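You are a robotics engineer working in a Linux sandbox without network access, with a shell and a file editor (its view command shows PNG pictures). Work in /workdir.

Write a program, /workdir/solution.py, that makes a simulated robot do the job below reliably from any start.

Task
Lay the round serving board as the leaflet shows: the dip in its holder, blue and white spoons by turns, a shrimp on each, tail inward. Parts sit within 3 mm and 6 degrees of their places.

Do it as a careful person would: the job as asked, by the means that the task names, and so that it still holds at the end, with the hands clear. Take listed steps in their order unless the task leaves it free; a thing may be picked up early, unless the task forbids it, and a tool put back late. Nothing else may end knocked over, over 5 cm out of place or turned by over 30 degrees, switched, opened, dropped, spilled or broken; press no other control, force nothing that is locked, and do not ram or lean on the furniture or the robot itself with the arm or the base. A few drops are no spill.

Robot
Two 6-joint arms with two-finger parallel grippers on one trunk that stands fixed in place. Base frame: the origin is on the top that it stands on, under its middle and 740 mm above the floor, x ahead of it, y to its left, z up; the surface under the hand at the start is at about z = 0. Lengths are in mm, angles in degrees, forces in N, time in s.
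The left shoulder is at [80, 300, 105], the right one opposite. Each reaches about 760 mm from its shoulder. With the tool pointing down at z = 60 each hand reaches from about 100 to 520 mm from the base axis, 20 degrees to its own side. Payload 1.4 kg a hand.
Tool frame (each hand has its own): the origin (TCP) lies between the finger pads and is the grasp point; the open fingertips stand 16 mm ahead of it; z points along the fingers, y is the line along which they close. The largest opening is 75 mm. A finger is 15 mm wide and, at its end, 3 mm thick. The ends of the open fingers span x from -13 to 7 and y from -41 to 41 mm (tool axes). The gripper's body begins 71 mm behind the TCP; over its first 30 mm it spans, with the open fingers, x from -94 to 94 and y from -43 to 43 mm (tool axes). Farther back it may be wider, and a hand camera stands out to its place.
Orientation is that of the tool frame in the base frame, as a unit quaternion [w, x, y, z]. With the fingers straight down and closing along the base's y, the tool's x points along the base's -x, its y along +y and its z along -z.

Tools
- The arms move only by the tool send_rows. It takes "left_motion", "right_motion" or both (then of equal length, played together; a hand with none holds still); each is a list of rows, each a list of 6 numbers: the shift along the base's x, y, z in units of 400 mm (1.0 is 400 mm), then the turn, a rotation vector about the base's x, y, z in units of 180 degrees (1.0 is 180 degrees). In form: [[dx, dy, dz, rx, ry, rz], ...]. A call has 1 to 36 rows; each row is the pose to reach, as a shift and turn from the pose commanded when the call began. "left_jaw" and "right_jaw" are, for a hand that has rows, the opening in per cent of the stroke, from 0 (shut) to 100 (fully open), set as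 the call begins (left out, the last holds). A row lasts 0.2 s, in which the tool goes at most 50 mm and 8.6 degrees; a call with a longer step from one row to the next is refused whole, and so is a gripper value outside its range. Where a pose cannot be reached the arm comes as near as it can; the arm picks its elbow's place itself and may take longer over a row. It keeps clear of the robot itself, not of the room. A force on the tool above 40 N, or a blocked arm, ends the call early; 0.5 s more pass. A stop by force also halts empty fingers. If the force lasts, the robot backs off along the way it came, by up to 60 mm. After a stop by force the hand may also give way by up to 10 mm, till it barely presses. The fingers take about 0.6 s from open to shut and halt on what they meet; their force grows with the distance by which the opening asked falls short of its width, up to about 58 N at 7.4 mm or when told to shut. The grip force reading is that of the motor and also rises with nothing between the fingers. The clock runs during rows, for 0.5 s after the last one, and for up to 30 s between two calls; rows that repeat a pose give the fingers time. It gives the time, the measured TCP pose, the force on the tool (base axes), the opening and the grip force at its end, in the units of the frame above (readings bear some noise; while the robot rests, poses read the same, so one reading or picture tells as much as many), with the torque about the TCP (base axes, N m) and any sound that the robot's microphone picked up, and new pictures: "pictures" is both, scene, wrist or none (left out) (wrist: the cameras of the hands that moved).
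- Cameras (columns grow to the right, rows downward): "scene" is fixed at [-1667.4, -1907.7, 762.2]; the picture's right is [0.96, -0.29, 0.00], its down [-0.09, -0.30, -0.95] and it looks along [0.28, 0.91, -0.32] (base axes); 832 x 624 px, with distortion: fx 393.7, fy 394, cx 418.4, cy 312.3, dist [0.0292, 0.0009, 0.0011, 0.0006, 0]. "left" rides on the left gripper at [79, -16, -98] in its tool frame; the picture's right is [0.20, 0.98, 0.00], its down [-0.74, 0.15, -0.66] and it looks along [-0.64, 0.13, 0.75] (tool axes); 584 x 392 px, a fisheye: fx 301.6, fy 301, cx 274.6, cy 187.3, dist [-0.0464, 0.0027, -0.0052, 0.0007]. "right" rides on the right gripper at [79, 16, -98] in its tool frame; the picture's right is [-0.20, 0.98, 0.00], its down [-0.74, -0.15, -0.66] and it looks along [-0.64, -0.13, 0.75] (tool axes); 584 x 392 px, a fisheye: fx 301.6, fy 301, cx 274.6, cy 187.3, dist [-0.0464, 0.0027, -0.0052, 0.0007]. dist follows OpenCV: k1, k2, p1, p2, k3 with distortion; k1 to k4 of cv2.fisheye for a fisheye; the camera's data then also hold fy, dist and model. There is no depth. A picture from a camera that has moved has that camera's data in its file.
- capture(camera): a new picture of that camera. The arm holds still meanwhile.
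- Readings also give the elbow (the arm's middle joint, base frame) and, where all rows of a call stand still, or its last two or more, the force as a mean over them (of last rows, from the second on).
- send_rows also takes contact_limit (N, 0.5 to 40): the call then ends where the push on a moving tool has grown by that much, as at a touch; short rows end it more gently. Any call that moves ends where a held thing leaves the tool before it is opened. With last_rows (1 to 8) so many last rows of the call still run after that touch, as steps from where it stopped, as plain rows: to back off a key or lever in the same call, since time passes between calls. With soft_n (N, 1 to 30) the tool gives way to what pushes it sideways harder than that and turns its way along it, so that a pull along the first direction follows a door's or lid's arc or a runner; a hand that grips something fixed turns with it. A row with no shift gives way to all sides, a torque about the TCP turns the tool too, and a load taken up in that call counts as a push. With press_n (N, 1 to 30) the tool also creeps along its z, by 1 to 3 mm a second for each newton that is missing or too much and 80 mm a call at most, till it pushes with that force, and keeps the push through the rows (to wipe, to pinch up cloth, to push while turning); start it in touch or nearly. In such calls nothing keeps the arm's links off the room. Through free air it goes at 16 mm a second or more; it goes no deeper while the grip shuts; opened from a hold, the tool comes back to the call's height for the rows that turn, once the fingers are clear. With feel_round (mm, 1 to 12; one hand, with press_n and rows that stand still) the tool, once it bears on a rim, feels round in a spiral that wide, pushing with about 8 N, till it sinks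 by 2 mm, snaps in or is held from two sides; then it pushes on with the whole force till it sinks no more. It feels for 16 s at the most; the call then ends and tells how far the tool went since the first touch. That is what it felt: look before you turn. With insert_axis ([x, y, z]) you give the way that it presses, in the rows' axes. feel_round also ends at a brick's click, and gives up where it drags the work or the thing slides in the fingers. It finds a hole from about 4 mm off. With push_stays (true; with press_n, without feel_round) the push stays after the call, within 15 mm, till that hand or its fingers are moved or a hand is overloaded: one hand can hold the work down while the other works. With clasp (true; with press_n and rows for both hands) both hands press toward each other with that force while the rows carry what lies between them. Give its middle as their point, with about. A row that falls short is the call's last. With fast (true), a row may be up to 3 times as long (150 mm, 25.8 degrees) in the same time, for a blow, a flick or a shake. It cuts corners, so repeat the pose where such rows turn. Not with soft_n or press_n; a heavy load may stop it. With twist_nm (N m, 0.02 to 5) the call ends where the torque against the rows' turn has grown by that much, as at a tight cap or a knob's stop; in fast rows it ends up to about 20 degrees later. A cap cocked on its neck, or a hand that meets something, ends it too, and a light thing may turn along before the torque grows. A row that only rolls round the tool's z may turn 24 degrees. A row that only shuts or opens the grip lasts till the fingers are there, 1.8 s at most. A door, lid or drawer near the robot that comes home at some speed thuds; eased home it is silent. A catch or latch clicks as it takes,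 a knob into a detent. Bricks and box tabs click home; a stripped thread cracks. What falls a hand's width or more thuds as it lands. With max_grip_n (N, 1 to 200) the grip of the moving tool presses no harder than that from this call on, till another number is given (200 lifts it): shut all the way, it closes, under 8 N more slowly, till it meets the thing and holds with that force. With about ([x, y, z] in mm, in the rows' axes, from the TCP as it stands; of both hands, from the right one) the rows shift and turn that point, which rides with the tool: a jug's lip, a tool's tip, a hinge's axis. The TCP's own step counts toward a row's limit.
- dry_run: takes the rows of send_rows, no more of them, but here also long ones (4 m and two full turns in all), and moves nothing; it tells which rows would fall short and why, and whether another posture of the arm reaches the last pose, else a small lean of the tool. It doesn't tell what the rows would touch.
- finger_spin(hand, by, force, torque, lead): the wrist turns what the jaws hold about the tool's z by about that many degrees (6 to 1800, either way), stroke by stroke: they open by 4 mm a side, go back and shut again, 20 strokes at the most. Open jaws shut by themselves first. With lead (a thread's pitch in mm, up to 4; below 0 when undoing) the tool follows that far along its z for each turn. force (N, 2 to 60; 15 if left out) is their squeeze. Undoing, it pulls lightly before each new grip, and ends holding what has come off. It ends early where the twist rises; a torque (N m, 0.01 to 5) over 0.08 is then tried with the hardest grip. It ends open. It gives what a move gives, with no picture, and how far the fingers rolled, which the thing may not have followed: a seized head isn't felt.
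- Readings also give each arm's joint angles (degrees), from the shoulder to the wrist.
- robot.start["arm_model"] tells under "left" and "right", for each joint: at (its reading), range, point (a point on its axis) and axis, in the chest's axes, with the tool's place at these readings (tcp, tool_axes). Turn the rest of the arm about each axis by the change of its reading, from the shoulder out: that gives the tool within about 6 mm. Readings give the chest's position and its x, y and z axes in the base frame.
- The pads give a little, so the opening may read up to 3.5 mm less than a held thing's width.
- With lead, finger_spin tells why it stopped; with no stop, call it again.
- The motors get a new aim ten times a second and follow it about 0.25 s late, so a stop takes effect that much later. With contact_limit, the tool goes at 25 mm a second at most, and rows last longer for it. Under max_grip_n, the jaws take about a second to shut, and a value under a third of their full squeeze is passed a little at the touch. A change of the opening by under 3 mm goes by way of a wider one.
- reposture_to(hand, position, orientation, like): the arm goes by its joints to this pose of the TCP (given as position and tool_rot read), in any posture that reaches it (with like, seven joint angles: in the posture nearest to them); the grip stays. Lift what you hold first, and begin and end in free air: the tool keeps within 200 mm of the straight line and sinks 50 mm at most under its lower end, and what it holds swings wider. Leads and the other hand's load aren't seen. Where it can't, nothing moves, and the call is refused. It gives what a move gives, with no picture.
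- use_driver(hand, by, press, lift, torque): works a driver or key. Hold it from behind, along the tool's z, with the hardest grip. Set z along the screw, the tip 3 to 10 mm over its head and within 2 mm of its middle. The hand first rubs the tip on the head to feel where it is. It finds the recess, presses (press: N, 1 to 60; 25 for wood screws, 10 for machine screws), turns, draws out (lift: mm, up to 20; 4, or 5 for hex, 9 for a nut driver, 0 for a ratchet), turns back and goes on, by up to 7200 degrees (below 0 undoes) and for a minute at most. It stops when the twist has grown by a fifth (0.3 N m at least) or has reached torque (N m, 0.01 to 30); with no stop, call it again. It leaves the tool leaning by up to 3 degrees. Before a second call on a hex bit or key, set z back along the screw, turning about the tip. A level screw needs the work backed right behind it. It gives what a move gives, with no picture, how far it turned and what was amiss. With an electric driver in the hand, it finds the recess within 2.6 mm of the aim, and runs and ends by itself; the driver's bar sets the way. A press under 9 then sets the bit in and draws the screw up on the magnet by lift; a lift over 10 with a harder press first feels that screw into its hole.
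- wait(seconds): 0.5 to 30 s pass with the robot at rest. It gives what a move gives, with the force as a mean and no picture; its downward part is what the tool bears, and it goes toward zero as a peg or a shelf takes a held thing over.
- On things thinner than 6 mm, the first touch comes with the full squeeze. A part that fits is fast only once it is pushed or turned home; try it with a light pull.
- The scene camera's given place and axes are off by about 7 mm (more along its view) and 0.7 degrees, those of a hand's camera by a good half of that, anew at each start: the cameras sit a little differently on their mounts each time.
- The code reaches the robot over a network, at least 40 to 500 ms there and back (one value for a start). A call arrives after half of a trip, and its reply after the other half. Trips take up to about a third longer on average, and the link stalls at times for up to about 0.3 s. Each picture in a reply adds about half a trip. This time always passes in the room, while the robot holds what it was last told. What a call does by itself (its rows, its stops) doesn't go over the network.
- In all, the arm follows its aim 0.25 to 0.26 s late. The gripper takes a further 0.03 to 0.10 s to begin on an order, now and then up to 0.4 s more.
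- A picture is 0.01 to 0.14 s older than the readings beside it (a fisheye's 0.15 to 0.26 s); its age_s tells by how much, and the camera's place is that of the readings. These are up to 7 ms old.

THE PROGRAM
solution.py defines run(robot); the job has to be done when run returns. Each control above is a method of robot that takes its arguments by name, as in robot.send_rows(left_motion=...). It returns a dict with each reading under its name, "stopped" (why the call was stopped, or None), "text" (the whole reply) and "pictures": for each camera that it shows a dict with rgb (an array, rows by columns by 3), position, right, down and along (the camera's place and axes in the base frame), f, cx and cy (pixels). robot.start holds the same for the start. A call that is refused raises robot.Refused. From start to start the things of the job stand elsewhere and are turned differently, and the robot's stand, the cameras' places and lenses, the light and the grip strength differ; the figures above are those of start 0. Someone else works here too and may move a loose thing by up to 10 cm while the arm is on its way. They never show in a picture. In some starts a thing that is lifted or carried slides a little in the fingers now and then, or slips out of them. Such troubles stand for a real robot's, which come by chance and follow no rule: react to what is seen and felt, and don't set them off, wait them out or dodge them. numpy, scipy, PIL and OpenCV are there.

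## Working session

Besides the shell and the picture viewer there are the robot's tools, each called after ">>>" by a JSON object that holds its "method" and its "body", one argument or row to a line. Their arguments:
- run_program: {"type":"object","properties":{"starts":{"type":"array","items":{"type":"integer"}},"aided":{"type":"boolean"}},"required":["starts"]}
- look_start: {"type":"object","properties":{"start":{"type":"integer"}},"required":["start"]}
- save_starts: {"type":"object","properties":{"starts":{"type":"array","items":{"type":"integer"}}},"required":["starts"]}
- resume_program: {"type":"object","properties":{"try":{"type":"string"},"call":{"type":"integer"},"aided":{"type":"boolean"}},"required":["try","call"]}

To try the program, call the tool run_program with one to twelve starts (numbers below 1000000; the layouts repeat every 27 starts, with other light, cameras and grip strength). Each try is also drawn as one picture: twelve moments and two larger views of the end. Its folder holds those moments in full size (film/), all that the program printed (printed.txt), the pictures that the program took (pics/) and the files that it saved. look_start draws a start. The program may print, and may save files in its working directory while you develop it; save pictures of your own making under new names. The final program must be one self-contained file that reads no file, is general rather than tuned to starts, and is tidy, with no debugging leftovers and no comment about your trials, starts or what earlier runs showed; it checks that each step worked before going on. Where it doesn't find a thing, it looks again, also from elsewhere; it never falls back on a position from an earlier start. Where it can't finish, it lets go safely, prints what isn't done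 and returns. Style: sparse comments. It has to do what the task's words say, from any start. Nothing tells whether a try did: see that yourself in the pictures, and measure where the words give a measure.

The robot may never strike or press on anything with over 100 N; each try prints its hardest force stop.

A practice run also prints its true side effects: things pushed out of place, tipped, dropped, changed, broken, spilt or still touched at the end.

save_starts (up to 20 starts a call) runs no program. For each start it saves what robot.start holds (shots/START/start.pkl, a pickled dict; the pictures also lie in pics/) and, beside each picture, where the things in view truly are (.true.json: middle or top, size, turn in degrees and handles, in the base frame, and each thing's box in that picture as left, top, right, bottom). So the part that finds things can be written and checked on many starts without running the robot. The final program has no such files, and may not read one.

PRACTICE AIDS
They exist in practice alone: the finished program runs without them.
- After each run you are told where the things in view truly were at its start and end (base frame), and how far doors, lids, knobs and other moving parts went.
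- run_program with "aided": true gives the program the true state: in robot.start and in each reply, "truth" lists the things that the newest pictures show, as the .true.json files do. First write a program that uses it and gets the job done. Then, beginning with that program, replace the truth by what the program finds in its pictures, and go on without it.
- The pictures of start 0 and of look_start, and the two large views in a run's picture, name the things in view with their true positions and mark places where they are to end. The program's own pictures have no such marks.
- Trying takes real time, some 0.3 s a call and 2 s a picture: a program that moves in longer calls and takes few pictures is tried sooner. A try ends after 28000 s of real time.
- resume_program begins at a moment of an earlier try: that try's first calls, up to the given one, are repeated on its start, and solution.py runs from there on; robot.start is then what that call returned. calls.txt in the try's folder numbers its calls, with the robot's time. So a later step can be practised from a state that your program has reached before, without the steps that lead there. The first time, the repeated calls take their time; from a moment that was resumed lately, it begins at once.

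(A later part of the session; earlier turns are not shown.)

View /workdir/view/lay1.png

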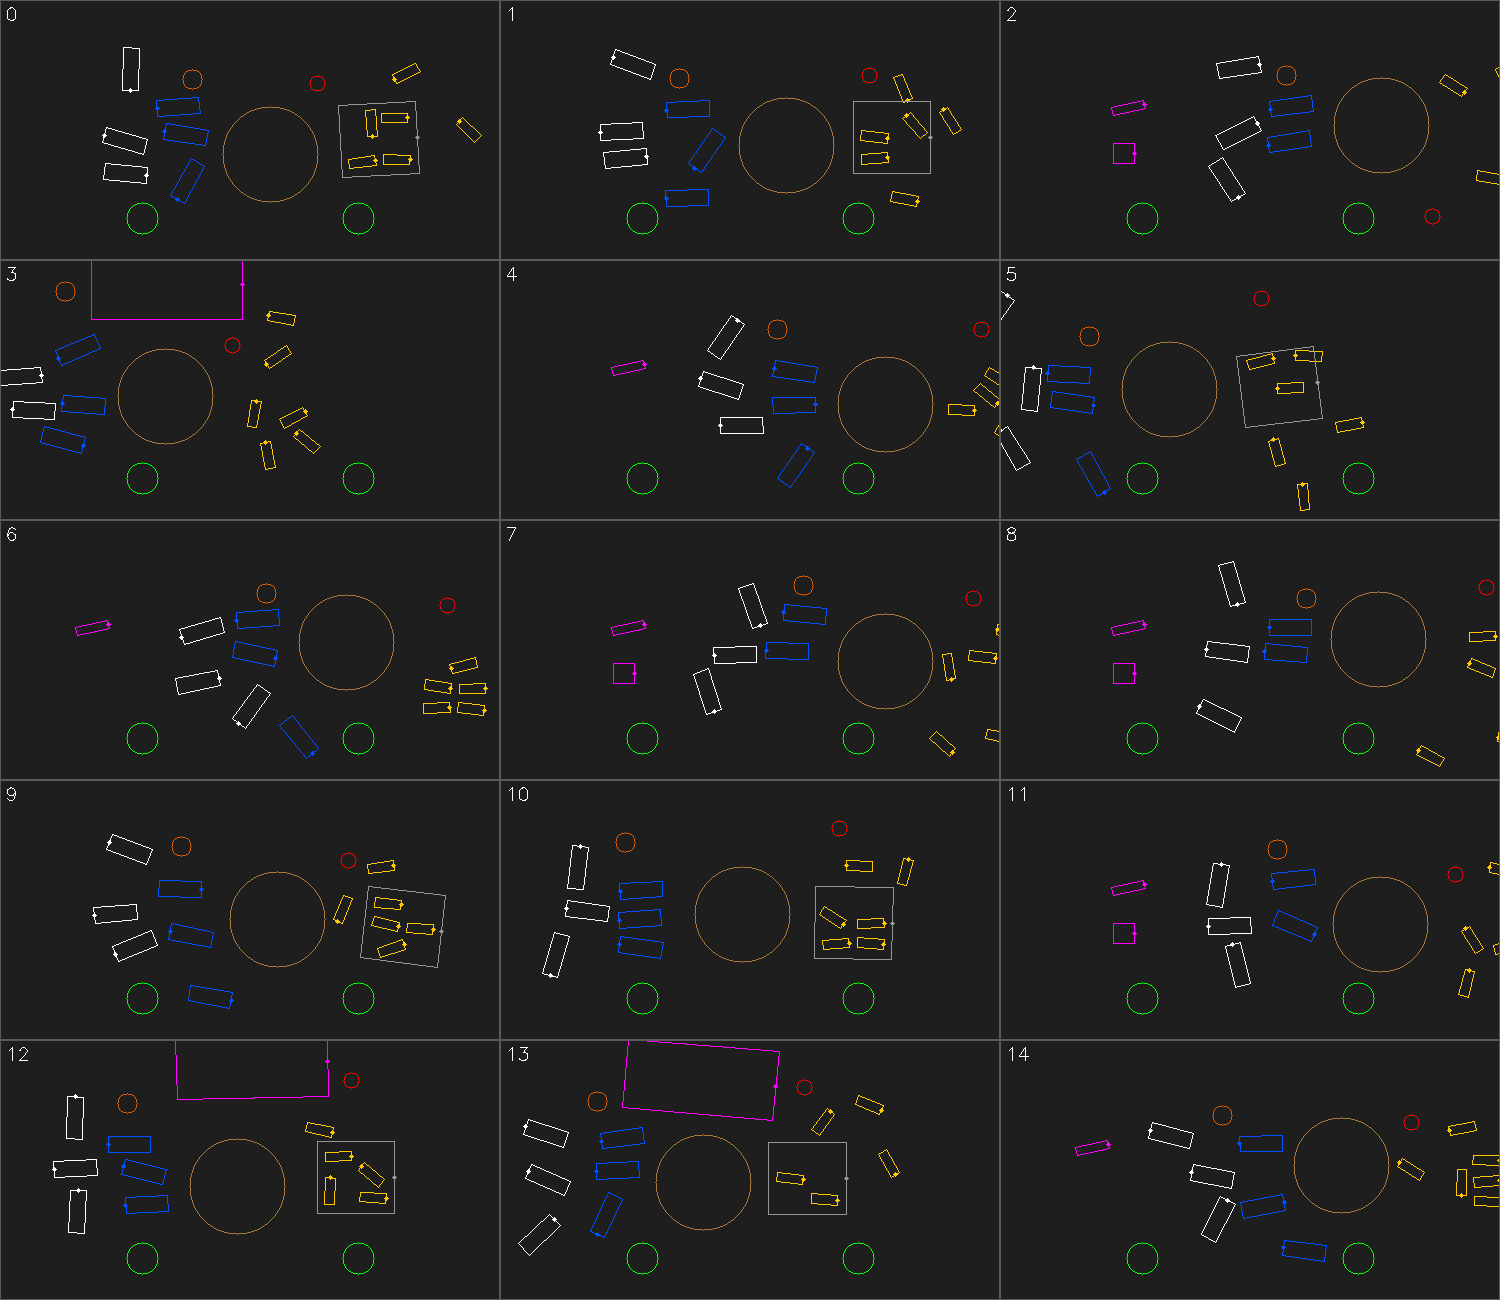

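View /workdir/view/lay2.png

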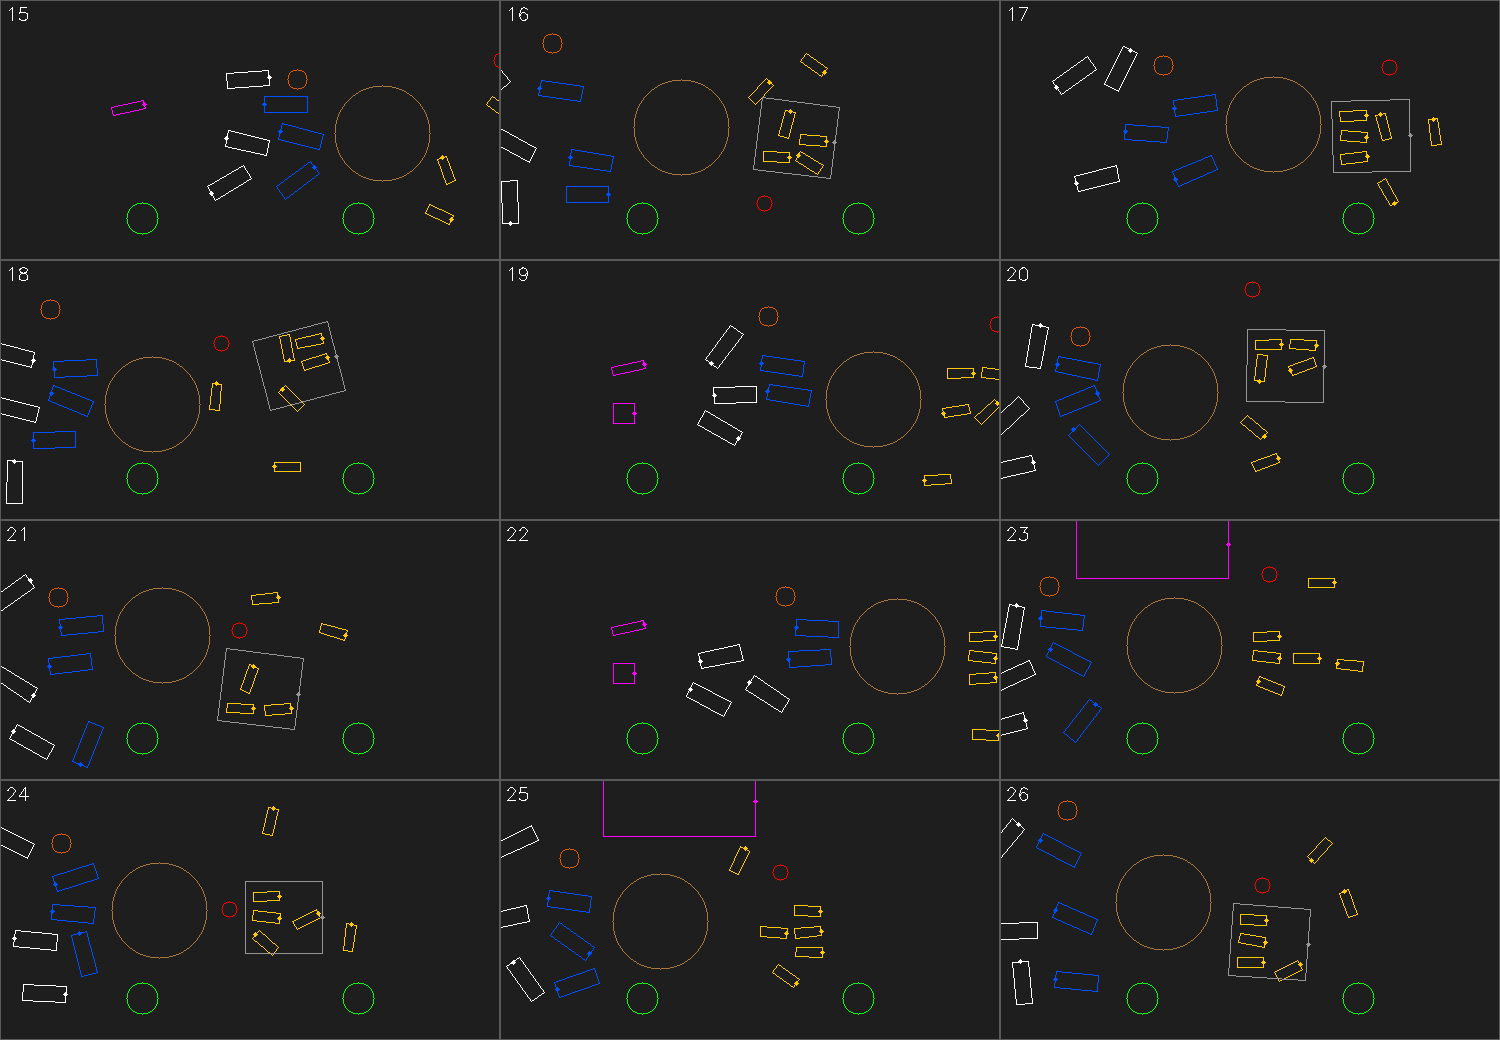

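```bash
cd /workdir; cat > dev/mont.py <<'E'
import sys,cv2,numpy as np
out=sys.argv[1];nc=int(sys.argv[2]);sc=float(sys.argv[3]);fs=sys.argv[4:]
ims=[]
for f in fs:
    im=cv2.imread(f);im=cv2.resize(im,None,fx=sc,fy=sc,interpolation=cv2.INTER_AREA if sc<1 else cv2.INTER_CUBIC)
    cv2.putText(im,'/'.join(f.split('/')[-3:]).replace('pics/','').replace('.png',''),(3,12),0,0.4,(0,255,255));ims.append(im)
h=max(i.shape[0] for i in ims);w=max(i.shape[1] for i in ims)
ims=[cv2.copyMakeBorder(i,0,h-i.shape[0],0,w-i.shape[1],0) for i in ims]
while len(ims)%nc: ims.append(ims[0]*0)
cv2.imwrite(out,np.vstack([np.hstack(ims[i:i+nc]) for i in range(0,len(ims),nc)]))
E
python3 dev/mont.py view/m.png 4 0.7 $(for s in 2 3 5 6 10 16 18 25; do echo shots/$s/pics/000_right.png shots/$s/pics/000_left.png; done)
python3 -c "
import pickle
for s in range(27):
    d=pickle.load(open(f'shots/{s}/start.pkl','rb'));print(s,d['left_position'],d['left_tool_rot'],d['right_position'],d['chest position'])"
```

```text
0 [396.7, 295.4, 112.9] [-0.008, -0.002, 1.0, -0.003] [396.3, -295.7, 119.2] [-0.0, -0.1, 105.1]
1 [397.2, 294.9, 123.4] [-0.008, 0.0, 1.0, -0.004] [398.4, -295.6, 117.2] [0.0, -0.1, 104.9]
2 [396.1, 295.6, 112.6] [-0.01, -0.001, 1.0, -0.003] [397.0, -295.3, 119.4] [-0.1, 0.0, 104.9]
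3 [395.6, 295.0, 112.7] [-0.011, 0.0, 1.0, -0.004] [396.3, -295.3, 119.4] [0.1, -0.0, 104.9]
4 [395.2, 295.0, 116.7] [-0.012, -0.001, 1.0, -0.004] [397.0, -295.8, 119.1] [0.2, -0.1, 105.0]
5 [160.0, 539.2, 127.6] [-0.002, 0.0, 1.0, 0.001] [396.2, -295.4, 119.2] [-0.2, 0.0, 105.0]
6 [394.3, 295.4, 116.2] [-0.014, -0.001, 1.0, -0.003] [394.0, -295.6, 123.1] [0.1, -0.0, 105.0]
7 [398.4, 295.1, 111.2] [-0.005, -0.001, 1.0, -0.004] [396.3, -295.3, 118.8] [-0.2, 0.1, 104.9]
8 [397.6, 295.0, 112.7] [-0.007, 0.0, 1.0, -0.004] [397.0, -294.6, 119.2] [-0.3, -0.1, 105.0]
9 [397.6, 295.8, 112.6] [-0.007, -0.002, 1.0, -0.002] [396.5, -295.9, 119.1] [0.0, 0.1, 105.0]
10 [396.7, 295.0, 113.0] [-0.008, -0.001, 1.0, -0.004] [398.9, -295.1, 119.3] [0.1, 0.0, 105.0]
11 [396.8, 295.3, 124.5] [-0.009, -0.001, 1.0, -0.003] [395.0, -295.8, 127.4] [-0.0, -0.0, 104.9]
12 [397.6, 295.1, 103.6] [-0.007, 0.0, 1.0, -0.004] [397.2, -295.0, 119.3] [-0.0, 0.1, 104.9]
13 [396.5, 295.1, 114.0] [-0.01, -0.002, 1.0, -0.004] [397.9, -295.1, 119.6] [-0.1, -0.2, 105.2]
14 [395.8, 295.3, 115.4] [-0.009, 0.0, 1.0, -0.004] [396.2, -295.8, 121.4] [-0.1, -0.2, 105.0]
15 [397.4, 295.4, 113.1] [-0.007, -0.002, 1.0, -0.004] [396.0, -295.2, 120.0] [0.0, 0.2, 105.0]
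16 [188.6, 629.5, 109.5] [-0.003, -0.003, 1.0, 0.006] [396.7, -295.3, 119.1] [0.1, -0.0, 105.0]
17 [397.5, 295.2, 116.1] [-0.008, -0.001, 1.0, -0.004] [396.0, -294.6, 123.0] [-0.0, -0.1, 104.8]
18 [188.8, 629.1, 110.9] [-0.002, -0.003, 1.0, 0.005] [397.5, -296.2, 119.4] [-0.0, 0.2, 104.8]
19 [397.4, 295.1, 113.2] [-0.007, -0.001, 1.0, -0.003] [396.1, -295.0, 120.1] [0.1, 0.1, 105.0]
20 [188.9, 629.7, 105.9] [-0.002, -0.003, 1.0, 0.006] [397.8, -295.5, 123.9] [-0.0, 0.2, 104.9]
21 [189.1, 630.2, 111.5] [-0.001, -0.002, 1.0, 0.008] [395.2, -295.6, 120.5] [-0.0, 0.0, 105.1]
22 [397.4, 295.1, 126.9] [-0.008, 0.0, 1.0, -0.004] [397.6, -295.1, 121.1] [0.0, 0.1, 105.1]
23 [397.8, 294.9, 112.7] [-0.006, -0.001, 1.0, -0.005] [397.0, -295.8, 119.2] [-0.1, -0.1, 105.0]
24 [189.3, 630.3, 121.1] [-0.001, -0.002, 1.0, 0.008] [396.5, -295.1, 126.0] [-0.1, -0.0, 105.0]
25 [397.5, 294.9, 108.6] [-0.007, 0.0, 1.0, -0.004] [397.9, -295.8, 119.3] [-0.0, -0.0, 105.0]
26 [188.9, 629.5, 108.2] [-0.002, -0.001, 1.0, 0.007] [396.6, -295.5, 119.1] [0.0, -0.1, 105.1]
```

View /workdir/view/m.png

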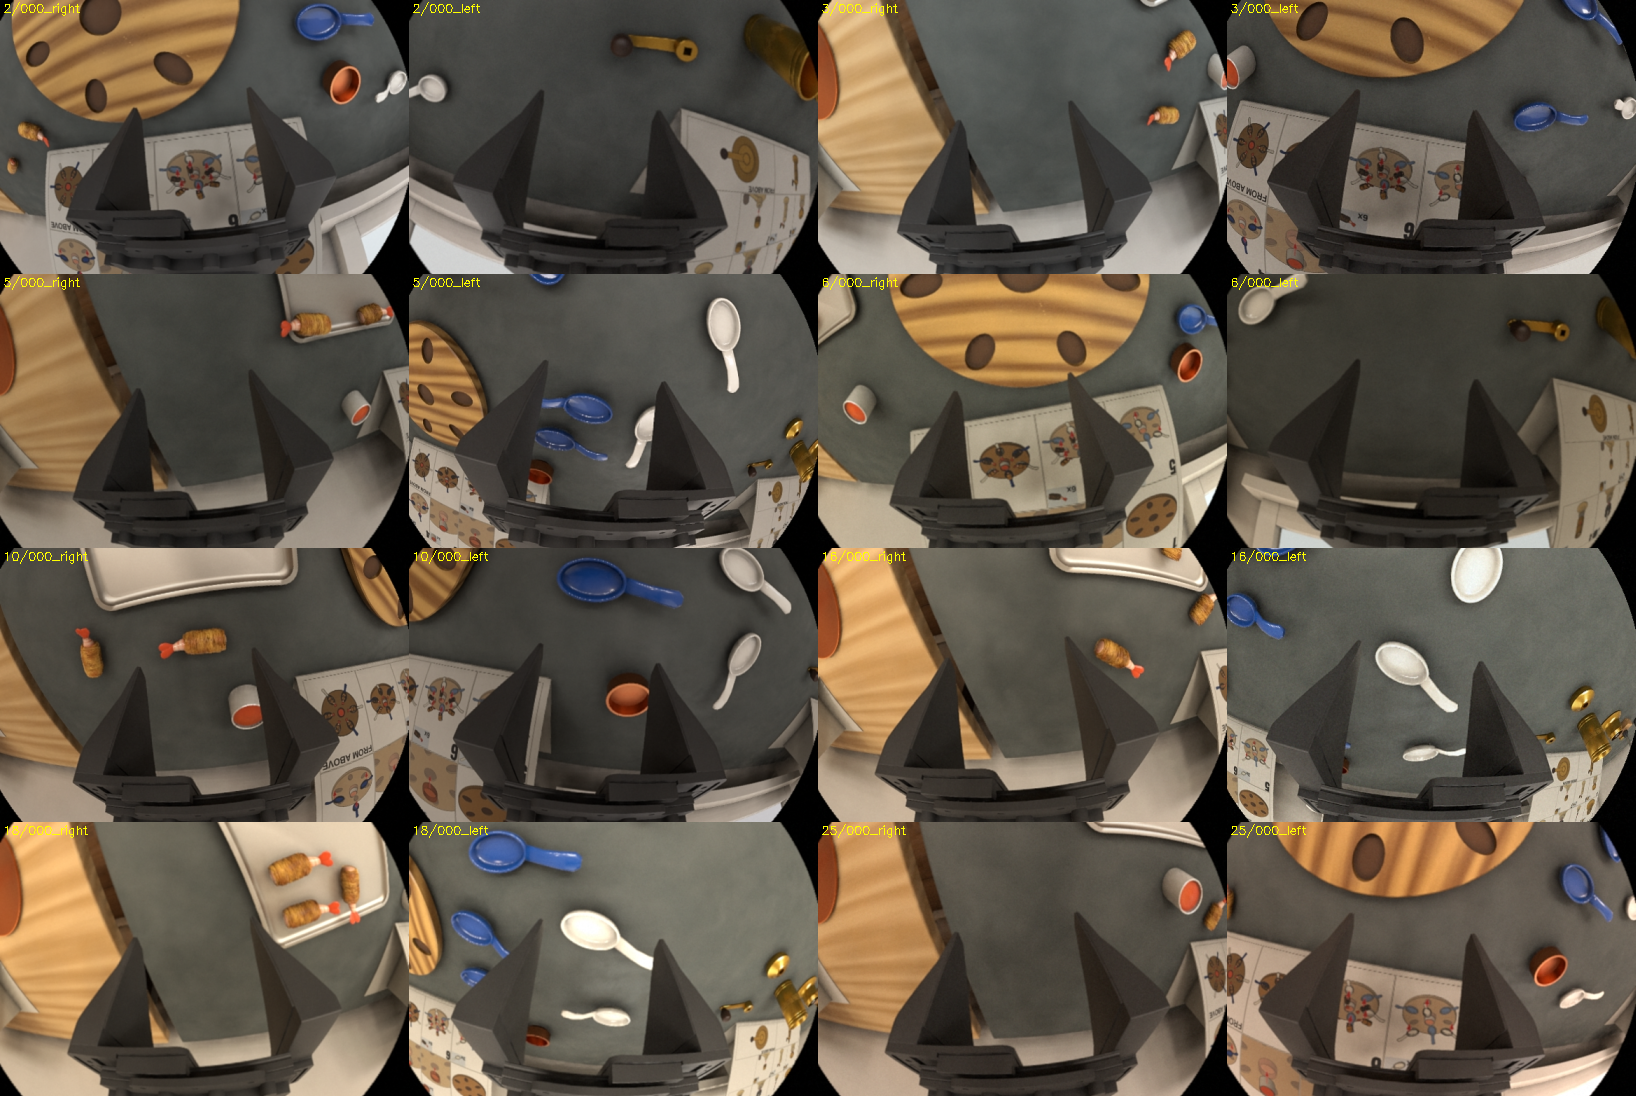

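```bash
cd /workdir; cat > dev/kin.py <<'E'
import numpy as np,pickle
from scipy.spatial.transform import Rotation as Rot
np.set_printoptions(precision=2,suppress=True,linewidth=160)
def rod(a,t):
    K=np.array([[0,-a[2],a[1]],[a[2],0,-a[0]],[-a[1],a[0],0]]);return np.eye(3)+np.sin(t)*K+(1-np.cos(t))*K@K
for s in (0,5,16):
  d=pickle.load(open(f'shots/{s}/start.pkl','rb'))
  for side in('left','right'):
    m=d['arm_model'][side]
    q=np.array([0,0,0,90,0,90,0.])
    R=np.eye(3);t=np.zeros(3)
    print(s,side,m['at'])
    for j in range(7):
        if j==2: continue
        a=np.array(m['axis'][j]);a/=np.linalg.norm(a);p=np.array(m['point'][j])
        print('  ',j,R@p+t,R@a)
        Q=rod(a,np.radians(q[j]-m['at'][j]))
        t=t+R@(p-Q@p);R=R@Q
    print(R@np.array(m['tcp'])+t,(R@np.array(m['tool_axes']).T).T.ravel())
E
python3 dev/kin.py; python3 dev/mont.py view/m.png 1 1 shots/25/pics/000_scene.png; python3 - <<'E'
import cv2,numpy as np,json
o=[]
for s in (25,20,7,5):
    im=cv2.imread(f'/workdir/shots/{s}/pics/000_scene.png')
    b=np.array([t['box'] for t in json.load(open(f'/workdir/shots/{s}/pics/000_scene.true.json'))['things'] if 'box' in t and 'board' in t['name']])[0]
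    c=((b[0]+b[2])/2,(b[1]+b[3])/2)
    o.append(cv2.resize(cv2.getRectSubPix(im,(240,160),c),None,fx=3.3,fy=3.3,interpolation=cv2.INTER_CUBIC))
cv2.imwrite('/workdir/view/m.png',np.vstack([np.hstack(o[:2]),np.hstack(o[2:])]))
E
```

```text
0 left [0.48, 25.24, 0.0, 76.58, 79.12, 89.61, 0.68]
   0 [ 60.  300.  -40.9] [ 0.  0. -1.]
   1 [ 80.   299.97   0.  ] [0. 1. 0.]
   3 [ 80.03 300.01 264.02] [ 0.  1. -0.]
   4 [325.03 299.93 324.08] [0. 1. 0.]
   5 [399.09 299.94 363.5 ] [-0. -0.  1.]
   6 [434.35 299.95 324.07] [-1.  0. -0.]
[565.39 299.97 280.02] [ 0. -0. -1.  0.  1. -0.  1. -0.  0.]
0 right [0.48, 26.35, 0.0, 73.72, 81.97, 89.7, 0.76]
   0 [  60.  -300.   -40.9] [0. 0. 1.]
   1 [  80.   -299.97    0.  ] [-0.  1.  0.]
   3 [  80.01 -299.95  264.04] [-0.  1. -0.]
   4 [ 325.01 -299.96  324.  ] [-0.  1. -0.]
   5 [ 398.95 -299.97  363.46] [-0. -0. -1.]
   6 [ 434.28 -300.01  323.99] [ 1. -0. -0.]
[ 565.34 -299.97  279.93] [-0.  0. -1.  0.  1.  0.  1. -0. -0.]
5 left [-58.79, 1.54, 0.0, 102.54, 75.91, 90.28, -58.79]
   0 [ 60.  300.  -40.9] [ 0.  0. -1.]
   1 [ 80.01 299.97   0.  ] [-0.  1.  0.]
   3 [ 80.05 299.96 264.  ] [-0.  1.  0.]
   4 [325.03 299.95 323.99] [-0.  1. -0.]
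   5 [399.03 300.02 363.46] [0. 0. 1.]
   6 [434.33 300.01 323.96] [-1. -0.  0.]
[565.31 299.99 279.89] [-0. -0. -1. -0.  1. -0.  1.  0. -0.]
5 right [0.48, 25.34, 0.0, 75.02, 80.7, 89.6, 0.67]
   0 [  60.  -300.   -40.9] [0. 0. 1.]
   1 [  80.   -299.97    0.  ] [0. 1. 0.]
   3 [  80.01 -300.01  264.01] [0. 1. 0.]
   4 [ 325.02 -300.01  324.05] [0. 1. 0.]
   5 [ 399.   -300.04  363.52] [-0. -0. -1.]
   6 [ 434.34 -300.05  323.97] [ 1. -0.  0.]
[ 565.28 -300.01  279.99] [ 0.  0. -1.  0.  1.  0.  1. -0.  0.]
16 left [-62.1, 21.76, 0.0, 82.18, 75.59, 90.61, -61.79]
   0 [ 60.  300.  -40.9] [ 0.  0. -1.]
   1 [ 80.04 299.97   0.  ] [-0.  1.  0.]
   3 [ 80.04 299.97 264.01] [-0.  1.  0.]
   4 [324.99 299.99 324.09] [-0.  1.  0.]
   5 [399.02 300.03 363.52] [0. 0. 1.]
   6 [434.3  300.08 324.08] [-1. -0. -0.]
[565.35 300.03 280.12] [ 0. -0. -1. -0.  1. -0.  1.  0.  0.]
16 right [0.5, 26.37, 0.0, 73.68, 81.89, 89.51, 0.38]
   0 [  60.  -300.   -40.9] [0. 0. 1.]
   1 [  80.   -299.97    0.  ] [0. 1. 0.]
   3 [  79.92 -299.99  264.04] [0. 1. 0.]
   4 [ 324.92 -299.99  324.01] [0. 1. 0.]
   5 [ 398.93 -300.01  363.54] [ 0. -0. -1.]
   6 [ 434.18 -299.96  324.12] [1. 0. 0.]
[ 565.26 -299.96  280.04] [ 0. -0. -1. -0.  1. -0.  1.  0.  0.]
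```

View /workdir/view/m.png

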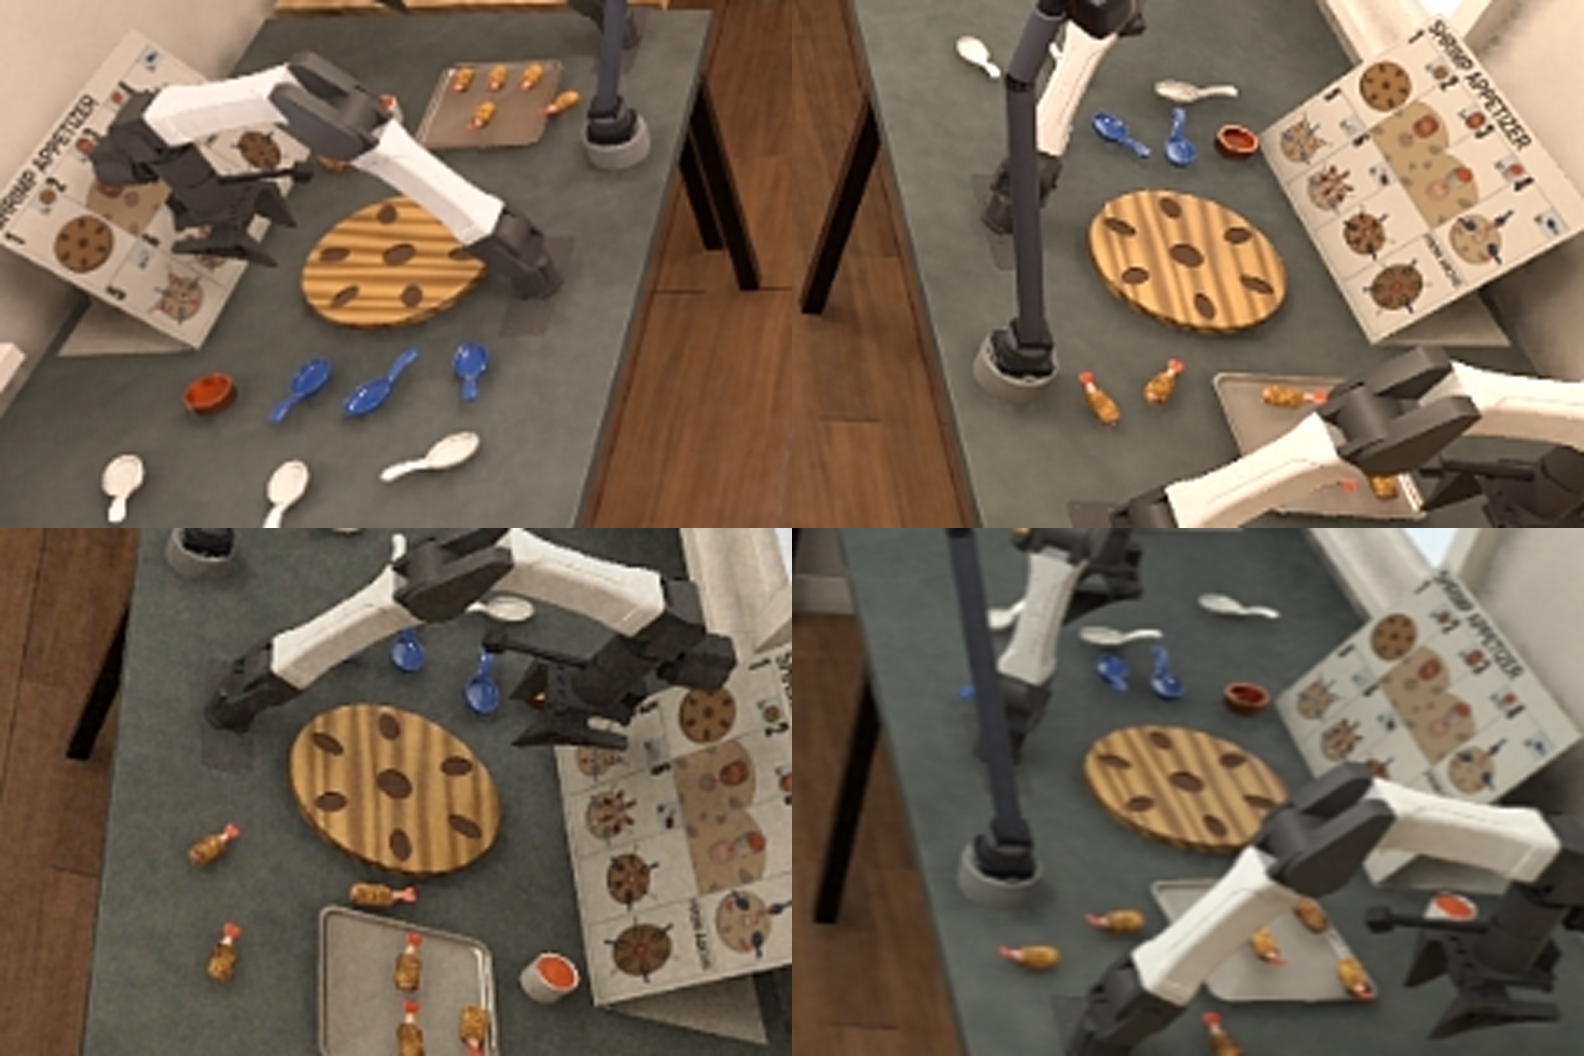

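```bash
cd /workdir; cat > dev/base.py <<'E'
import numpy as np, cv2, pickle, time
from scipy.spatial.transform import Rotation as Rot
np.set_printoptions(precision=2,suppress=True,linewidth=200)
rad,deg=np.radians,np.degrees
def rx(a): c,s=np.cos(a),np.sin(a);return np.array([[1,0,0],[0,c,-s],[0,s,c]])
def ry(a): c,s=np.cos(a),np.sin(a);return np.array([[c,0,s],[0,1,0],[-s,0,c]])
def rz(a): c,s=np.cos(a),np.sin(a);return np.array([[c,-s,0],[s,c,0],[0,0,1]])
BASE={'left':np.array([60,300,105.]),'right':np.array([60,-300,105.])}
FL=np.array([[0,0,1],[0,1,0],[-1,0,0.]])
DOWN=np.diag([-1,1,-1.])
LO=rad([-148,-88,-88,-88,-88,-118]);HI=rad([148,118,85,88,88,118])
def fk(side,a):
    R=rz(a[0]);p=BASE[side]+R@[20,0,0]
    R=R@ry(a[1]);p=p+R@[0,0,264]
    R=R@ry(a[2]);p=p+R@[245,0,60]
    R=R@ry(a[3]);p=p+R@[74,0,0]
    R=R@rz(a[4])@rx(a[5]);p=p+R@[166.3,0,-44]
    return p,R@FL
def ik(side,p,R):
    w=p-R@[44,0,166.3]-BASE[side]
    a0=np.arctan2(w[1],w[0]);M=rz(-a0)@R@FL.T
    a4=np.arcsin(M[1,0]);pit=np.arctan2(-M[2,0],M[0,0]);a5=np.arctan2(-M[1,2],M[1,1])
    r=np.hypot(w[0],w[1])-20-74*np.cos(pit);z=w[2]+74*np.sin(pit)
    L=np.hypot(245,60);d=np.hypot(r,z)
    if d>264+L: return None
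    a1=np.arctan2(r,z)-np.arccos((264**2+d*d-L*L)/(2*264*d))
    a2=np.arccos((d*d-264**2-L*L)/(2*264*L))-np.arctan2(245,60)
    return np.array([a0,a1,a2,pit-a1-a2,a4,a5])
def joints(side,r):
    q=np.array(r[side+'_joint angles'],float);s=-1 if side=='left' else 1
    return rad([s*q[0],q[1],q[3]-90,q[4],s*(90-q[5]),s*q[6]])
def pose(side,r):
    return np.array(r[side+'_position'],float),Rot.from_quat(r[side+'_tool_rot'],scalar_first=True).as_matrix()
class Arm:
    def __init__(s,robot,side):
        s.robot,s.side=robot,side;s.r=robot.start
        s.p,s.R=pose(side,s.r)
    def rows(s,poses,**kw):
        rows=[list((p-s.p)/400)+list(Rot.from_matrix(R@s.R.T).as_rotvec()/np.pi) for p,R in poses]
        if 'jaw' in kw: kw[s.side+'_jaw']=kw.pop('jaw')
        s.r=s.robot.send_rows(**{s.side+'_motion':[[float(x) for x in r] for r in rows]},**kw)
        s.p,s.R=poses[-1]
        if s.r['stopped']: print('STOP',s.r['text'])
        return s.r
    def goj(s,a,hold=0,**kw):
        a0=ik(s.side,s.p,s.R)
        for n in range(1,200):
            P=[fk(s.side,a0+(a-a0)*i/n) for i in range(n+1)]
            if all(np.linalg.norm(P[i+1][0]-P[i][0])<40 and Rot.from_matrix(P[i+1][1]@P[i][1].T).magnitude()<rad(8) for i in range(n)):break
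        P=P[1:]+[P[-1]]*hold
        while len(P)>36: s.rows(P[:30]);P=P[30:]
        return s.rows(P,**kw)
    def go(s,p,R,**kw):
        a=ik(s.side,np.array(p,float),R);assert a is not None and (a>LO).all() and (a<HI).all(),deg(a)
        return s.goj(a,**kw)
    def line(s,p,R=None,step=20,hold=0,**kw):
        R=s.R if R is None else R;p=np.array(p,float)
        v=Rot.from_matrix(R@s.R.T).as_rotvec()
        n=int(max(1,np.ceil(np.linalg.norm(p-s.p)/step),np.ceil(deg(np.linalg.norm(v))/8)))
        P=[(s.p+(p-s.p)*i/n,Rot.from_rotvec(v*i/n).as_matrix()@s.R) for i in range(1,n+1)]
        return s.rows(P+[P[-1]]*hold,**kw)
E
cat > dev/ex1.py <<'E'
def run(robot):
    log=[]
    A=Arm(robot,'right')
    print(robot.dry_run(right_motion=[[0,0,0,0,0,0],[0,0,0.3,0,0,0],[1,0,0,0,0,0]]))
    def shot(a):
        a=rad(a)
        r=A.goj(a,hold=2,pictures='wrist');log.append((a,r))
        print(r['time_s'],deg(a),deg(joints('right',r)-a),pose('right',r)[0],pose('right',r)[0]-A.p,r['right_ft_force'])
    shot([30,0,-10,75,0,0])
    print(A.r['text']);print(A.r.keys())
    shot([35,-10,0,50,-25,0])
    shot([35,-10,10,25,-25,0])
    shot([35,0,10,15,-25,0])
    shot([35,10,10,0,-25,0])
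    shot([54,-25,20,85,0,0])
    shot([54,-10,15,85,0,0])
    shot([54,0,-5,85,0,0])
    shot([25,0,-5,85,0,-90])
    shot([15,0,-5,85,0,-90])
    shot([15,0,-5,85,0,90])
    shot([0,-25,20,85,0,0])
    pickle.dump(log,open('log.pkl','wb'))
E
cat dev/base.py dev/ex1.py > solution.py; python3 - <<'E'
import sys;sys.path.insert(0,'/workdir/dev')
from base import *
for a in ([30,0,-10,75,0,0],[35,-10,0,50,-25,0],[35,-10,10,25,-25,0],[35,0,10,15,-25,0],[35,10,10,0,-25,0],[54,-25,20,85,0,0],[54,-10,15,85,0,0],[54,0,-5,85,0,0],[25,0,-5,85,0,-90],[15,0,-5,85,10,90]):
    p,R=fk('right',rad(a));print(p,p+R@[79,16,-98],R@[-.64,-.13,.75],deg(ik('right',p,R)))
d=pickle.load(open('/workdir/shots/5/start.pkl','rb'))
for s in BASE: print(fk(s,joints(s,d))[0],pose(s,d)[0])
E
```

```text
[ 330.66 -143.73  234.25] [ 224.79 -186.38  289.68] [ 0.84  0.34 -0.41] [ 30.   0. -10.  75.   0.   0.]
[ 386.1  -157.46  288.47] [ 260.94 -176.84  280.7 ] [0.98 0.15 0.09] [ 35. -10.   0.  50. -25.  -0.]
[ 431.43 -125.72  290.14] [ 311.09 -141.72  253.22] [0.93 0.12 0.32] [ 35. -10.  10.  25. -25.  -0.]
[474.47 -95.58 250.7 ] [ 354.13 -111.58  213.78] [0.93 0.12 0.32] [ 35.  -0.  10.  15. -25.   0.]
[520.3  -63.49 219.37] [402.93 -77.41 173.2 ] [0.91 0.11 0.39] [ 35.  10.  10.   0. -25.   0.]
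[ 145.62 -182.16  181.1 ] [  76.94 -249.46  263.89] [ 0.55  0.54 -0.63] [ 54. -25.  20.  85.  -0.   0.]
[ 165.48 -154.82  163.11] [ 106.1  -209.33  261.11] [ 0.48  0.44 -0.75] [ 54. -10.  15.  85.  -0.   0.]
[211.2  -91.89 205.84] [ 142.52 -159.2   288.63] [ 0.55  0.54 -0.63] [54.  0. -5. 85. -0. -0.]
[ 351.   -212.85  213.48] [ 354.68 -298.3   307.21] [-0.04  0.69 -0.72] [ 25.  -0.  -5.  85.  -0. -90.]
[ 329.93 -152.92  223.49] [310.93 -95.08 334.82] [ 0.15 -0.48 -0.86] [15.  0. -5. 85. 10. 90.]
[160.08 539.58 127.72] [160.  539.2 127.6]
[ 396.39 -295.37  119.42] [ 396.2 -295.4  119.2]
```

```bash
cd /workdir; python3 - <<'E'
s=open('dev/ex1.py').read()
s=s.replace("""    shot([35,-10,0,50,-25,0])
    shot([35,-10,10,25,-25,0])
    shot([35,0,10,15,-25,0])
    shot([35,10,10,0,-25,0])
""","""    for p,t in (([420,-60,260],35),([470,-160,260],35),([470,20,260],35),([440,-160,180],35),([440,20,180],35),([490,-60,300],45),([400,-100,260],35)):
        shot(deg(ik('right',np.array(p),ry(rad(-t))@DOWN)))
""")
open('dev/ex1.py','w').write(s)
E
cat dev/base.py dev/ex1.py > solution.py
```

```text
(no output)
```

>>> {"method": "run_program", "body": {
  "starts": [0],
  "aided": true
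}}

```text
start 0: the program crashed; ended at 6 s after 4 calls; force stops 0; side effects: none; picture: runs/004_start0/film.png
truly, at the start (base frame, mm): round serving board middle [237.0, -57.0, 12.0], turned -82.0 degrees; blue tasting spoon middle [164.0, 173.0, 17.0], turned 151.0 degrees; baked kataifi shrimp middle [216.0, -312.0, 18.0], turned -82.0 degrees; white tasting spoon middle [185.0, 345.0, 17.0], turned -95.0 degrees; baked kataifi shrimp middle [223.0, -408.0, 18.0], turned -91.0 degrees; blue tasting spoon middle [293.0, 178.0, 17.0], turned 81.0 degrees; baked kataifi shrimp middle [324.0, -337.0, 18.0], turned -175.0 degrees; white tasting spoon middle [275.0, 347.0, 17.0], turned 74.0 degrees; baked kataifi shrimp middle [305.0, -608.0, 14.0], turned 46.0 degrees; blue tasting spoon middle [370.0, 199.0, 17.0], turned 94.0 degrees; baked kataifi shrimp middle [463.0, -434.0, 14.0], turned 117.0 degrees; white tasting spoon middle [474.0, 331.0, 17.0], turned 179.0 degrees; baked kataifi shrimp middle [339.0, -402.0, 18.0], turned -90.0 degrees; copper dip holder middle [445.0, 160.0, 14.0], turned -90.0 degrees; pepper dip cup middle [436.0, -187.0, 21.0], turned -168.0 degrees; aluminium oven tray middle [278.0, -358.0, 6.0], turned -87.0 degrees
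truly, at the end (base frame, mm): round serving board middle [237.0, -57.0, 12.0], turned -82.0 degrees; blue tasting spoon middle [164.0, 173.0, 17.0], turned 151.0 degrees; baked kataifi shrimp middle [216.0, -312.0, 18.0], turned -82.0 degrees; white tasting spoon middle [185.0, 345.0, 17.0], turned -95.0 degrees; baked kataifi shrimp middle [223.0, -408.0, 18.0], turned -91.0 degrees; blue tasting spoon middle [293.0, 178.0, 17.0], turned 81.0 degrees; baked kataifi shrimp middle [324.0, -337.0, 18.0], turned -175.0 degrees; white tasting spoon middle [275.0, 347.0, 17.0], turned 74.0 degrees; baked kataifi shrimp middle [305.0, -608.0, 14.0], turned 46.0 degrees; blue tasting spoon middle [370.0, 199.0, 17.0], turned 94.0 degrees; baked kataifi shrimp middle [463.0, -434.0, 14.0], turned 117.0 degrees; white tasting spoon middle [474.0, 331.0, 17.0], turned 179.0 degrees; baked kataifi shrimp middle [339.0, -402.0, 18.0], turned -90.0 degrees; copper dip holder middle [445.0, 160.0, 14.0], turned -90.0 degrees; pepper dip cup middle [436.0, -187.0, 21.0], turned -168.0 degrees; leaflet middle [602.0, 10.0, 133.0], turned -94.0 degrees
centre': [278.0, -358.0, 6.0], 'size': [215.0, 200.0, 12.0], 'yaw': -87.0, 'tilt': 0, 'foot_top_z': [0.0, 12.0]}], 'pictures': {}}
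2.3 [ 30.   0. -10.  75.   0.   0.] [ 0.   1.  -1.1  0.8  0.1  0.1] [ 331.5 -142.4  234.1] [ 0.84  1.33 -0.15] [1.9, 0.3, 1.7]
time_s: 2.3
left_position: [396.7, 295.1, 112.9]
left_tool_rot: [-0.008, -0.002, 1.0, -0.003]
left_ft_force: [0.8, 0.2, 0.4]
left_mean force: [0.13, -0.47, 0.21]
left_torque: [-0.03, -0.02, 0.0]
left_gripper_width: 75.1
left_gripper_force: 0.1
left_joint angles: [0.5, 25.2, 0.0, 76.6, 79.1, 89.6, 0.7]
left_elbow: [192.8, 299.0, 344.0]
right_position: [331.5, -142.4, 234.1]
right_tool_rot: [0.203, -0.253, 0.944, 0.056]
right_ft_force: [1.9, 0.3, 1.7]
right_mean force: [1.73, 0.97, 2.26]
right_torque: [-0.01, 0.01, 0.01]
right_gripper_width: 75.1
right_gripper_force: 0.1
right_joint angles: [30.0, 1.0, 0.0, 78.9, 75.8, 89.9, 0.1]
right_elbow: [81.0, -288.0, 369.1]
right joints allow a turn about the tool's z of: [120.0, -120.0]
chest position: [-0.0, -0.1, 105.1]
chest axes: [[1.0, 0.0, 0.0], [0.0, 1.0, 0.0], [0.0, 0.0, 1.0]]
dict_keys(['stopped', 'text', 'time_s', 'left_position', 'left_tool_rot', 'left_ft_force', 'left_mean force', 'left_torque', 'left_gripper_width', 'left_gripper_force', 'left_joint angles', 'left_elbow', 'right_position', 'right_tool_rot', 'right_ft_force', 'right_mean force', 'right_torque', 'right_gripper_width', 'right_gripper_force', 'right_joint angles', 'right_elbow', "right joints allow a turn about the tool's z of", 'chest position', 'chest axes', 'truth', 'pictures'])
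4.3 [ 38.6   28.48 -51.02  83.85 -20.97  33.18] [-0.2  -1.38  1.72 -0.95  0.37 -0.48] [418.5 -62.1 262.4] [-1.5 -2.1  2.4] [-2.1, -2.6, -3.1]
6.0 [ 21.76  23.43 -42.36  75.9  -12.28  18.11] [ 0.04  0.17  0.26  0.4  -0.32  0.49] [ 468.9 -160.5  256.8] [-1.1 -0.5 -3.2] [1.7, 1.1, 2.1]
AttributeError: 'NoneType' object has no attribute 'degrees'

The above exception was the direct cause of the following exception:

Traceback (most recent call last):
  File "solution.py", line 73, in run
    shot(deg(ik('right',np.array(p),ry(rad(-t))@DOWN)))
         ~~~^^^^^^^^^^^^^^^^^^^^^^^^^^^^^^^^^^^^^^^^^^
TypeError: loop of ufunc does not support argument 0 of type NoneType which has no callable degrees method
```

```bash
cd /workdir; ls runs/004_start0 runs/004_start0/*/; head -c 1200 runs/004_start0/printed.txt; cat runs/004_start0/calls.txt | cut -c1-200; python3 - <<'E'
import cv2,glob,numpy as np
fs=sorted(glob.glob('/workdir/runs/004_start0/pics/*right.png'))[-2:]
cv2.imwrite('/workdir/view/m.png',np.vstack([cv2.resize(cv2.imread(f)[::-1,::-1][80:],None,fx=2.2,fy=2.2,interpolation=cv2.INTER_CUBIC) for f in fs]))
E
```

```text
runs/004_start0:
calls.txt
film
film.png
pics
printed.txt
solution.py

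runs/004_start0/film/:
00_0s.png
01_0s.png
02_0s.png
03_6s.png
04_6s.png
05_6s.png
06_6s.png
07_6s.png
08_6s.png
09_6s.png
10_6s.png
11_6s.png

runs/004_start0/pics/:
000_left.json
000_left.png
000_right.json
000_right.png
000_scene.json
000_scene.png
002_right.json
002_right.png
003_right.json
003_right.png
004_right.json
004_right.png
{'stopped': None, 'text': 'right hand would fall short: row 2, 3 (row 2: joint 4 at its end (1 is at the shoulder); short by 95.0 mm and 0.0 degrees; no clear posture reaches the last pose from here)', 'right hand would fall short': 'row 2, 3 (row 2: joint 4 at its end (1 is at the shoulder); short by 95.0 mm and 0.0 degrees; no clear posture reaches the last pose from here)', 'truth': [{'name': 'round serving board', 'centre': [237.0, -57.0, 12.0], 'size': [270.0, 270.0, 23.0], 'yaw': -82.0, 'tilt': 0, 'foot_top_z': [0.0, 23.0]}, {'name': 'blue tasting spoon', 'centre': [164.0, 173.0, 17.0], 'size': [118.0, 44.0, 34.0], 'yaw': 151.0, 'tilt': 0, 'foot_top_z': [0.0, 34.0]}, {'name': 'baked kataifi shrimp', 'centre': [216.0, -312.0, 18.0], 'size': [73.0, 27.0, 29.0], 'yaw': -82.0, 'tilt': 0, 'foot_top_z': [4.0, 33.0]}, {'name': 'white tasting spoon', 'centre': [185.0, 345.0, 17.0], 'size': [118.0, 44.0, 34.0], 'yaw': -95.0, 'tilt': 0, 'foot_top_z': [0.0, 34.0]}, {'name': 'baked kataifi shrimp', 'centre': [223.0, -408.0, 18.0], 'size': [73.0, 27.0, 29.0], 'yaw': -91.0, 'tilt': 0, 'foot_top_z': [4.0, 33.0]}, {'name': 'blue tasting spoon', 'centre': [293.0, 178.0, 17.0], 'size': [118.0,1 0.1 s dry_run
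2 2.3 s send_rows
3 4.3 s send_rows
4 6.0 s send_rows
```

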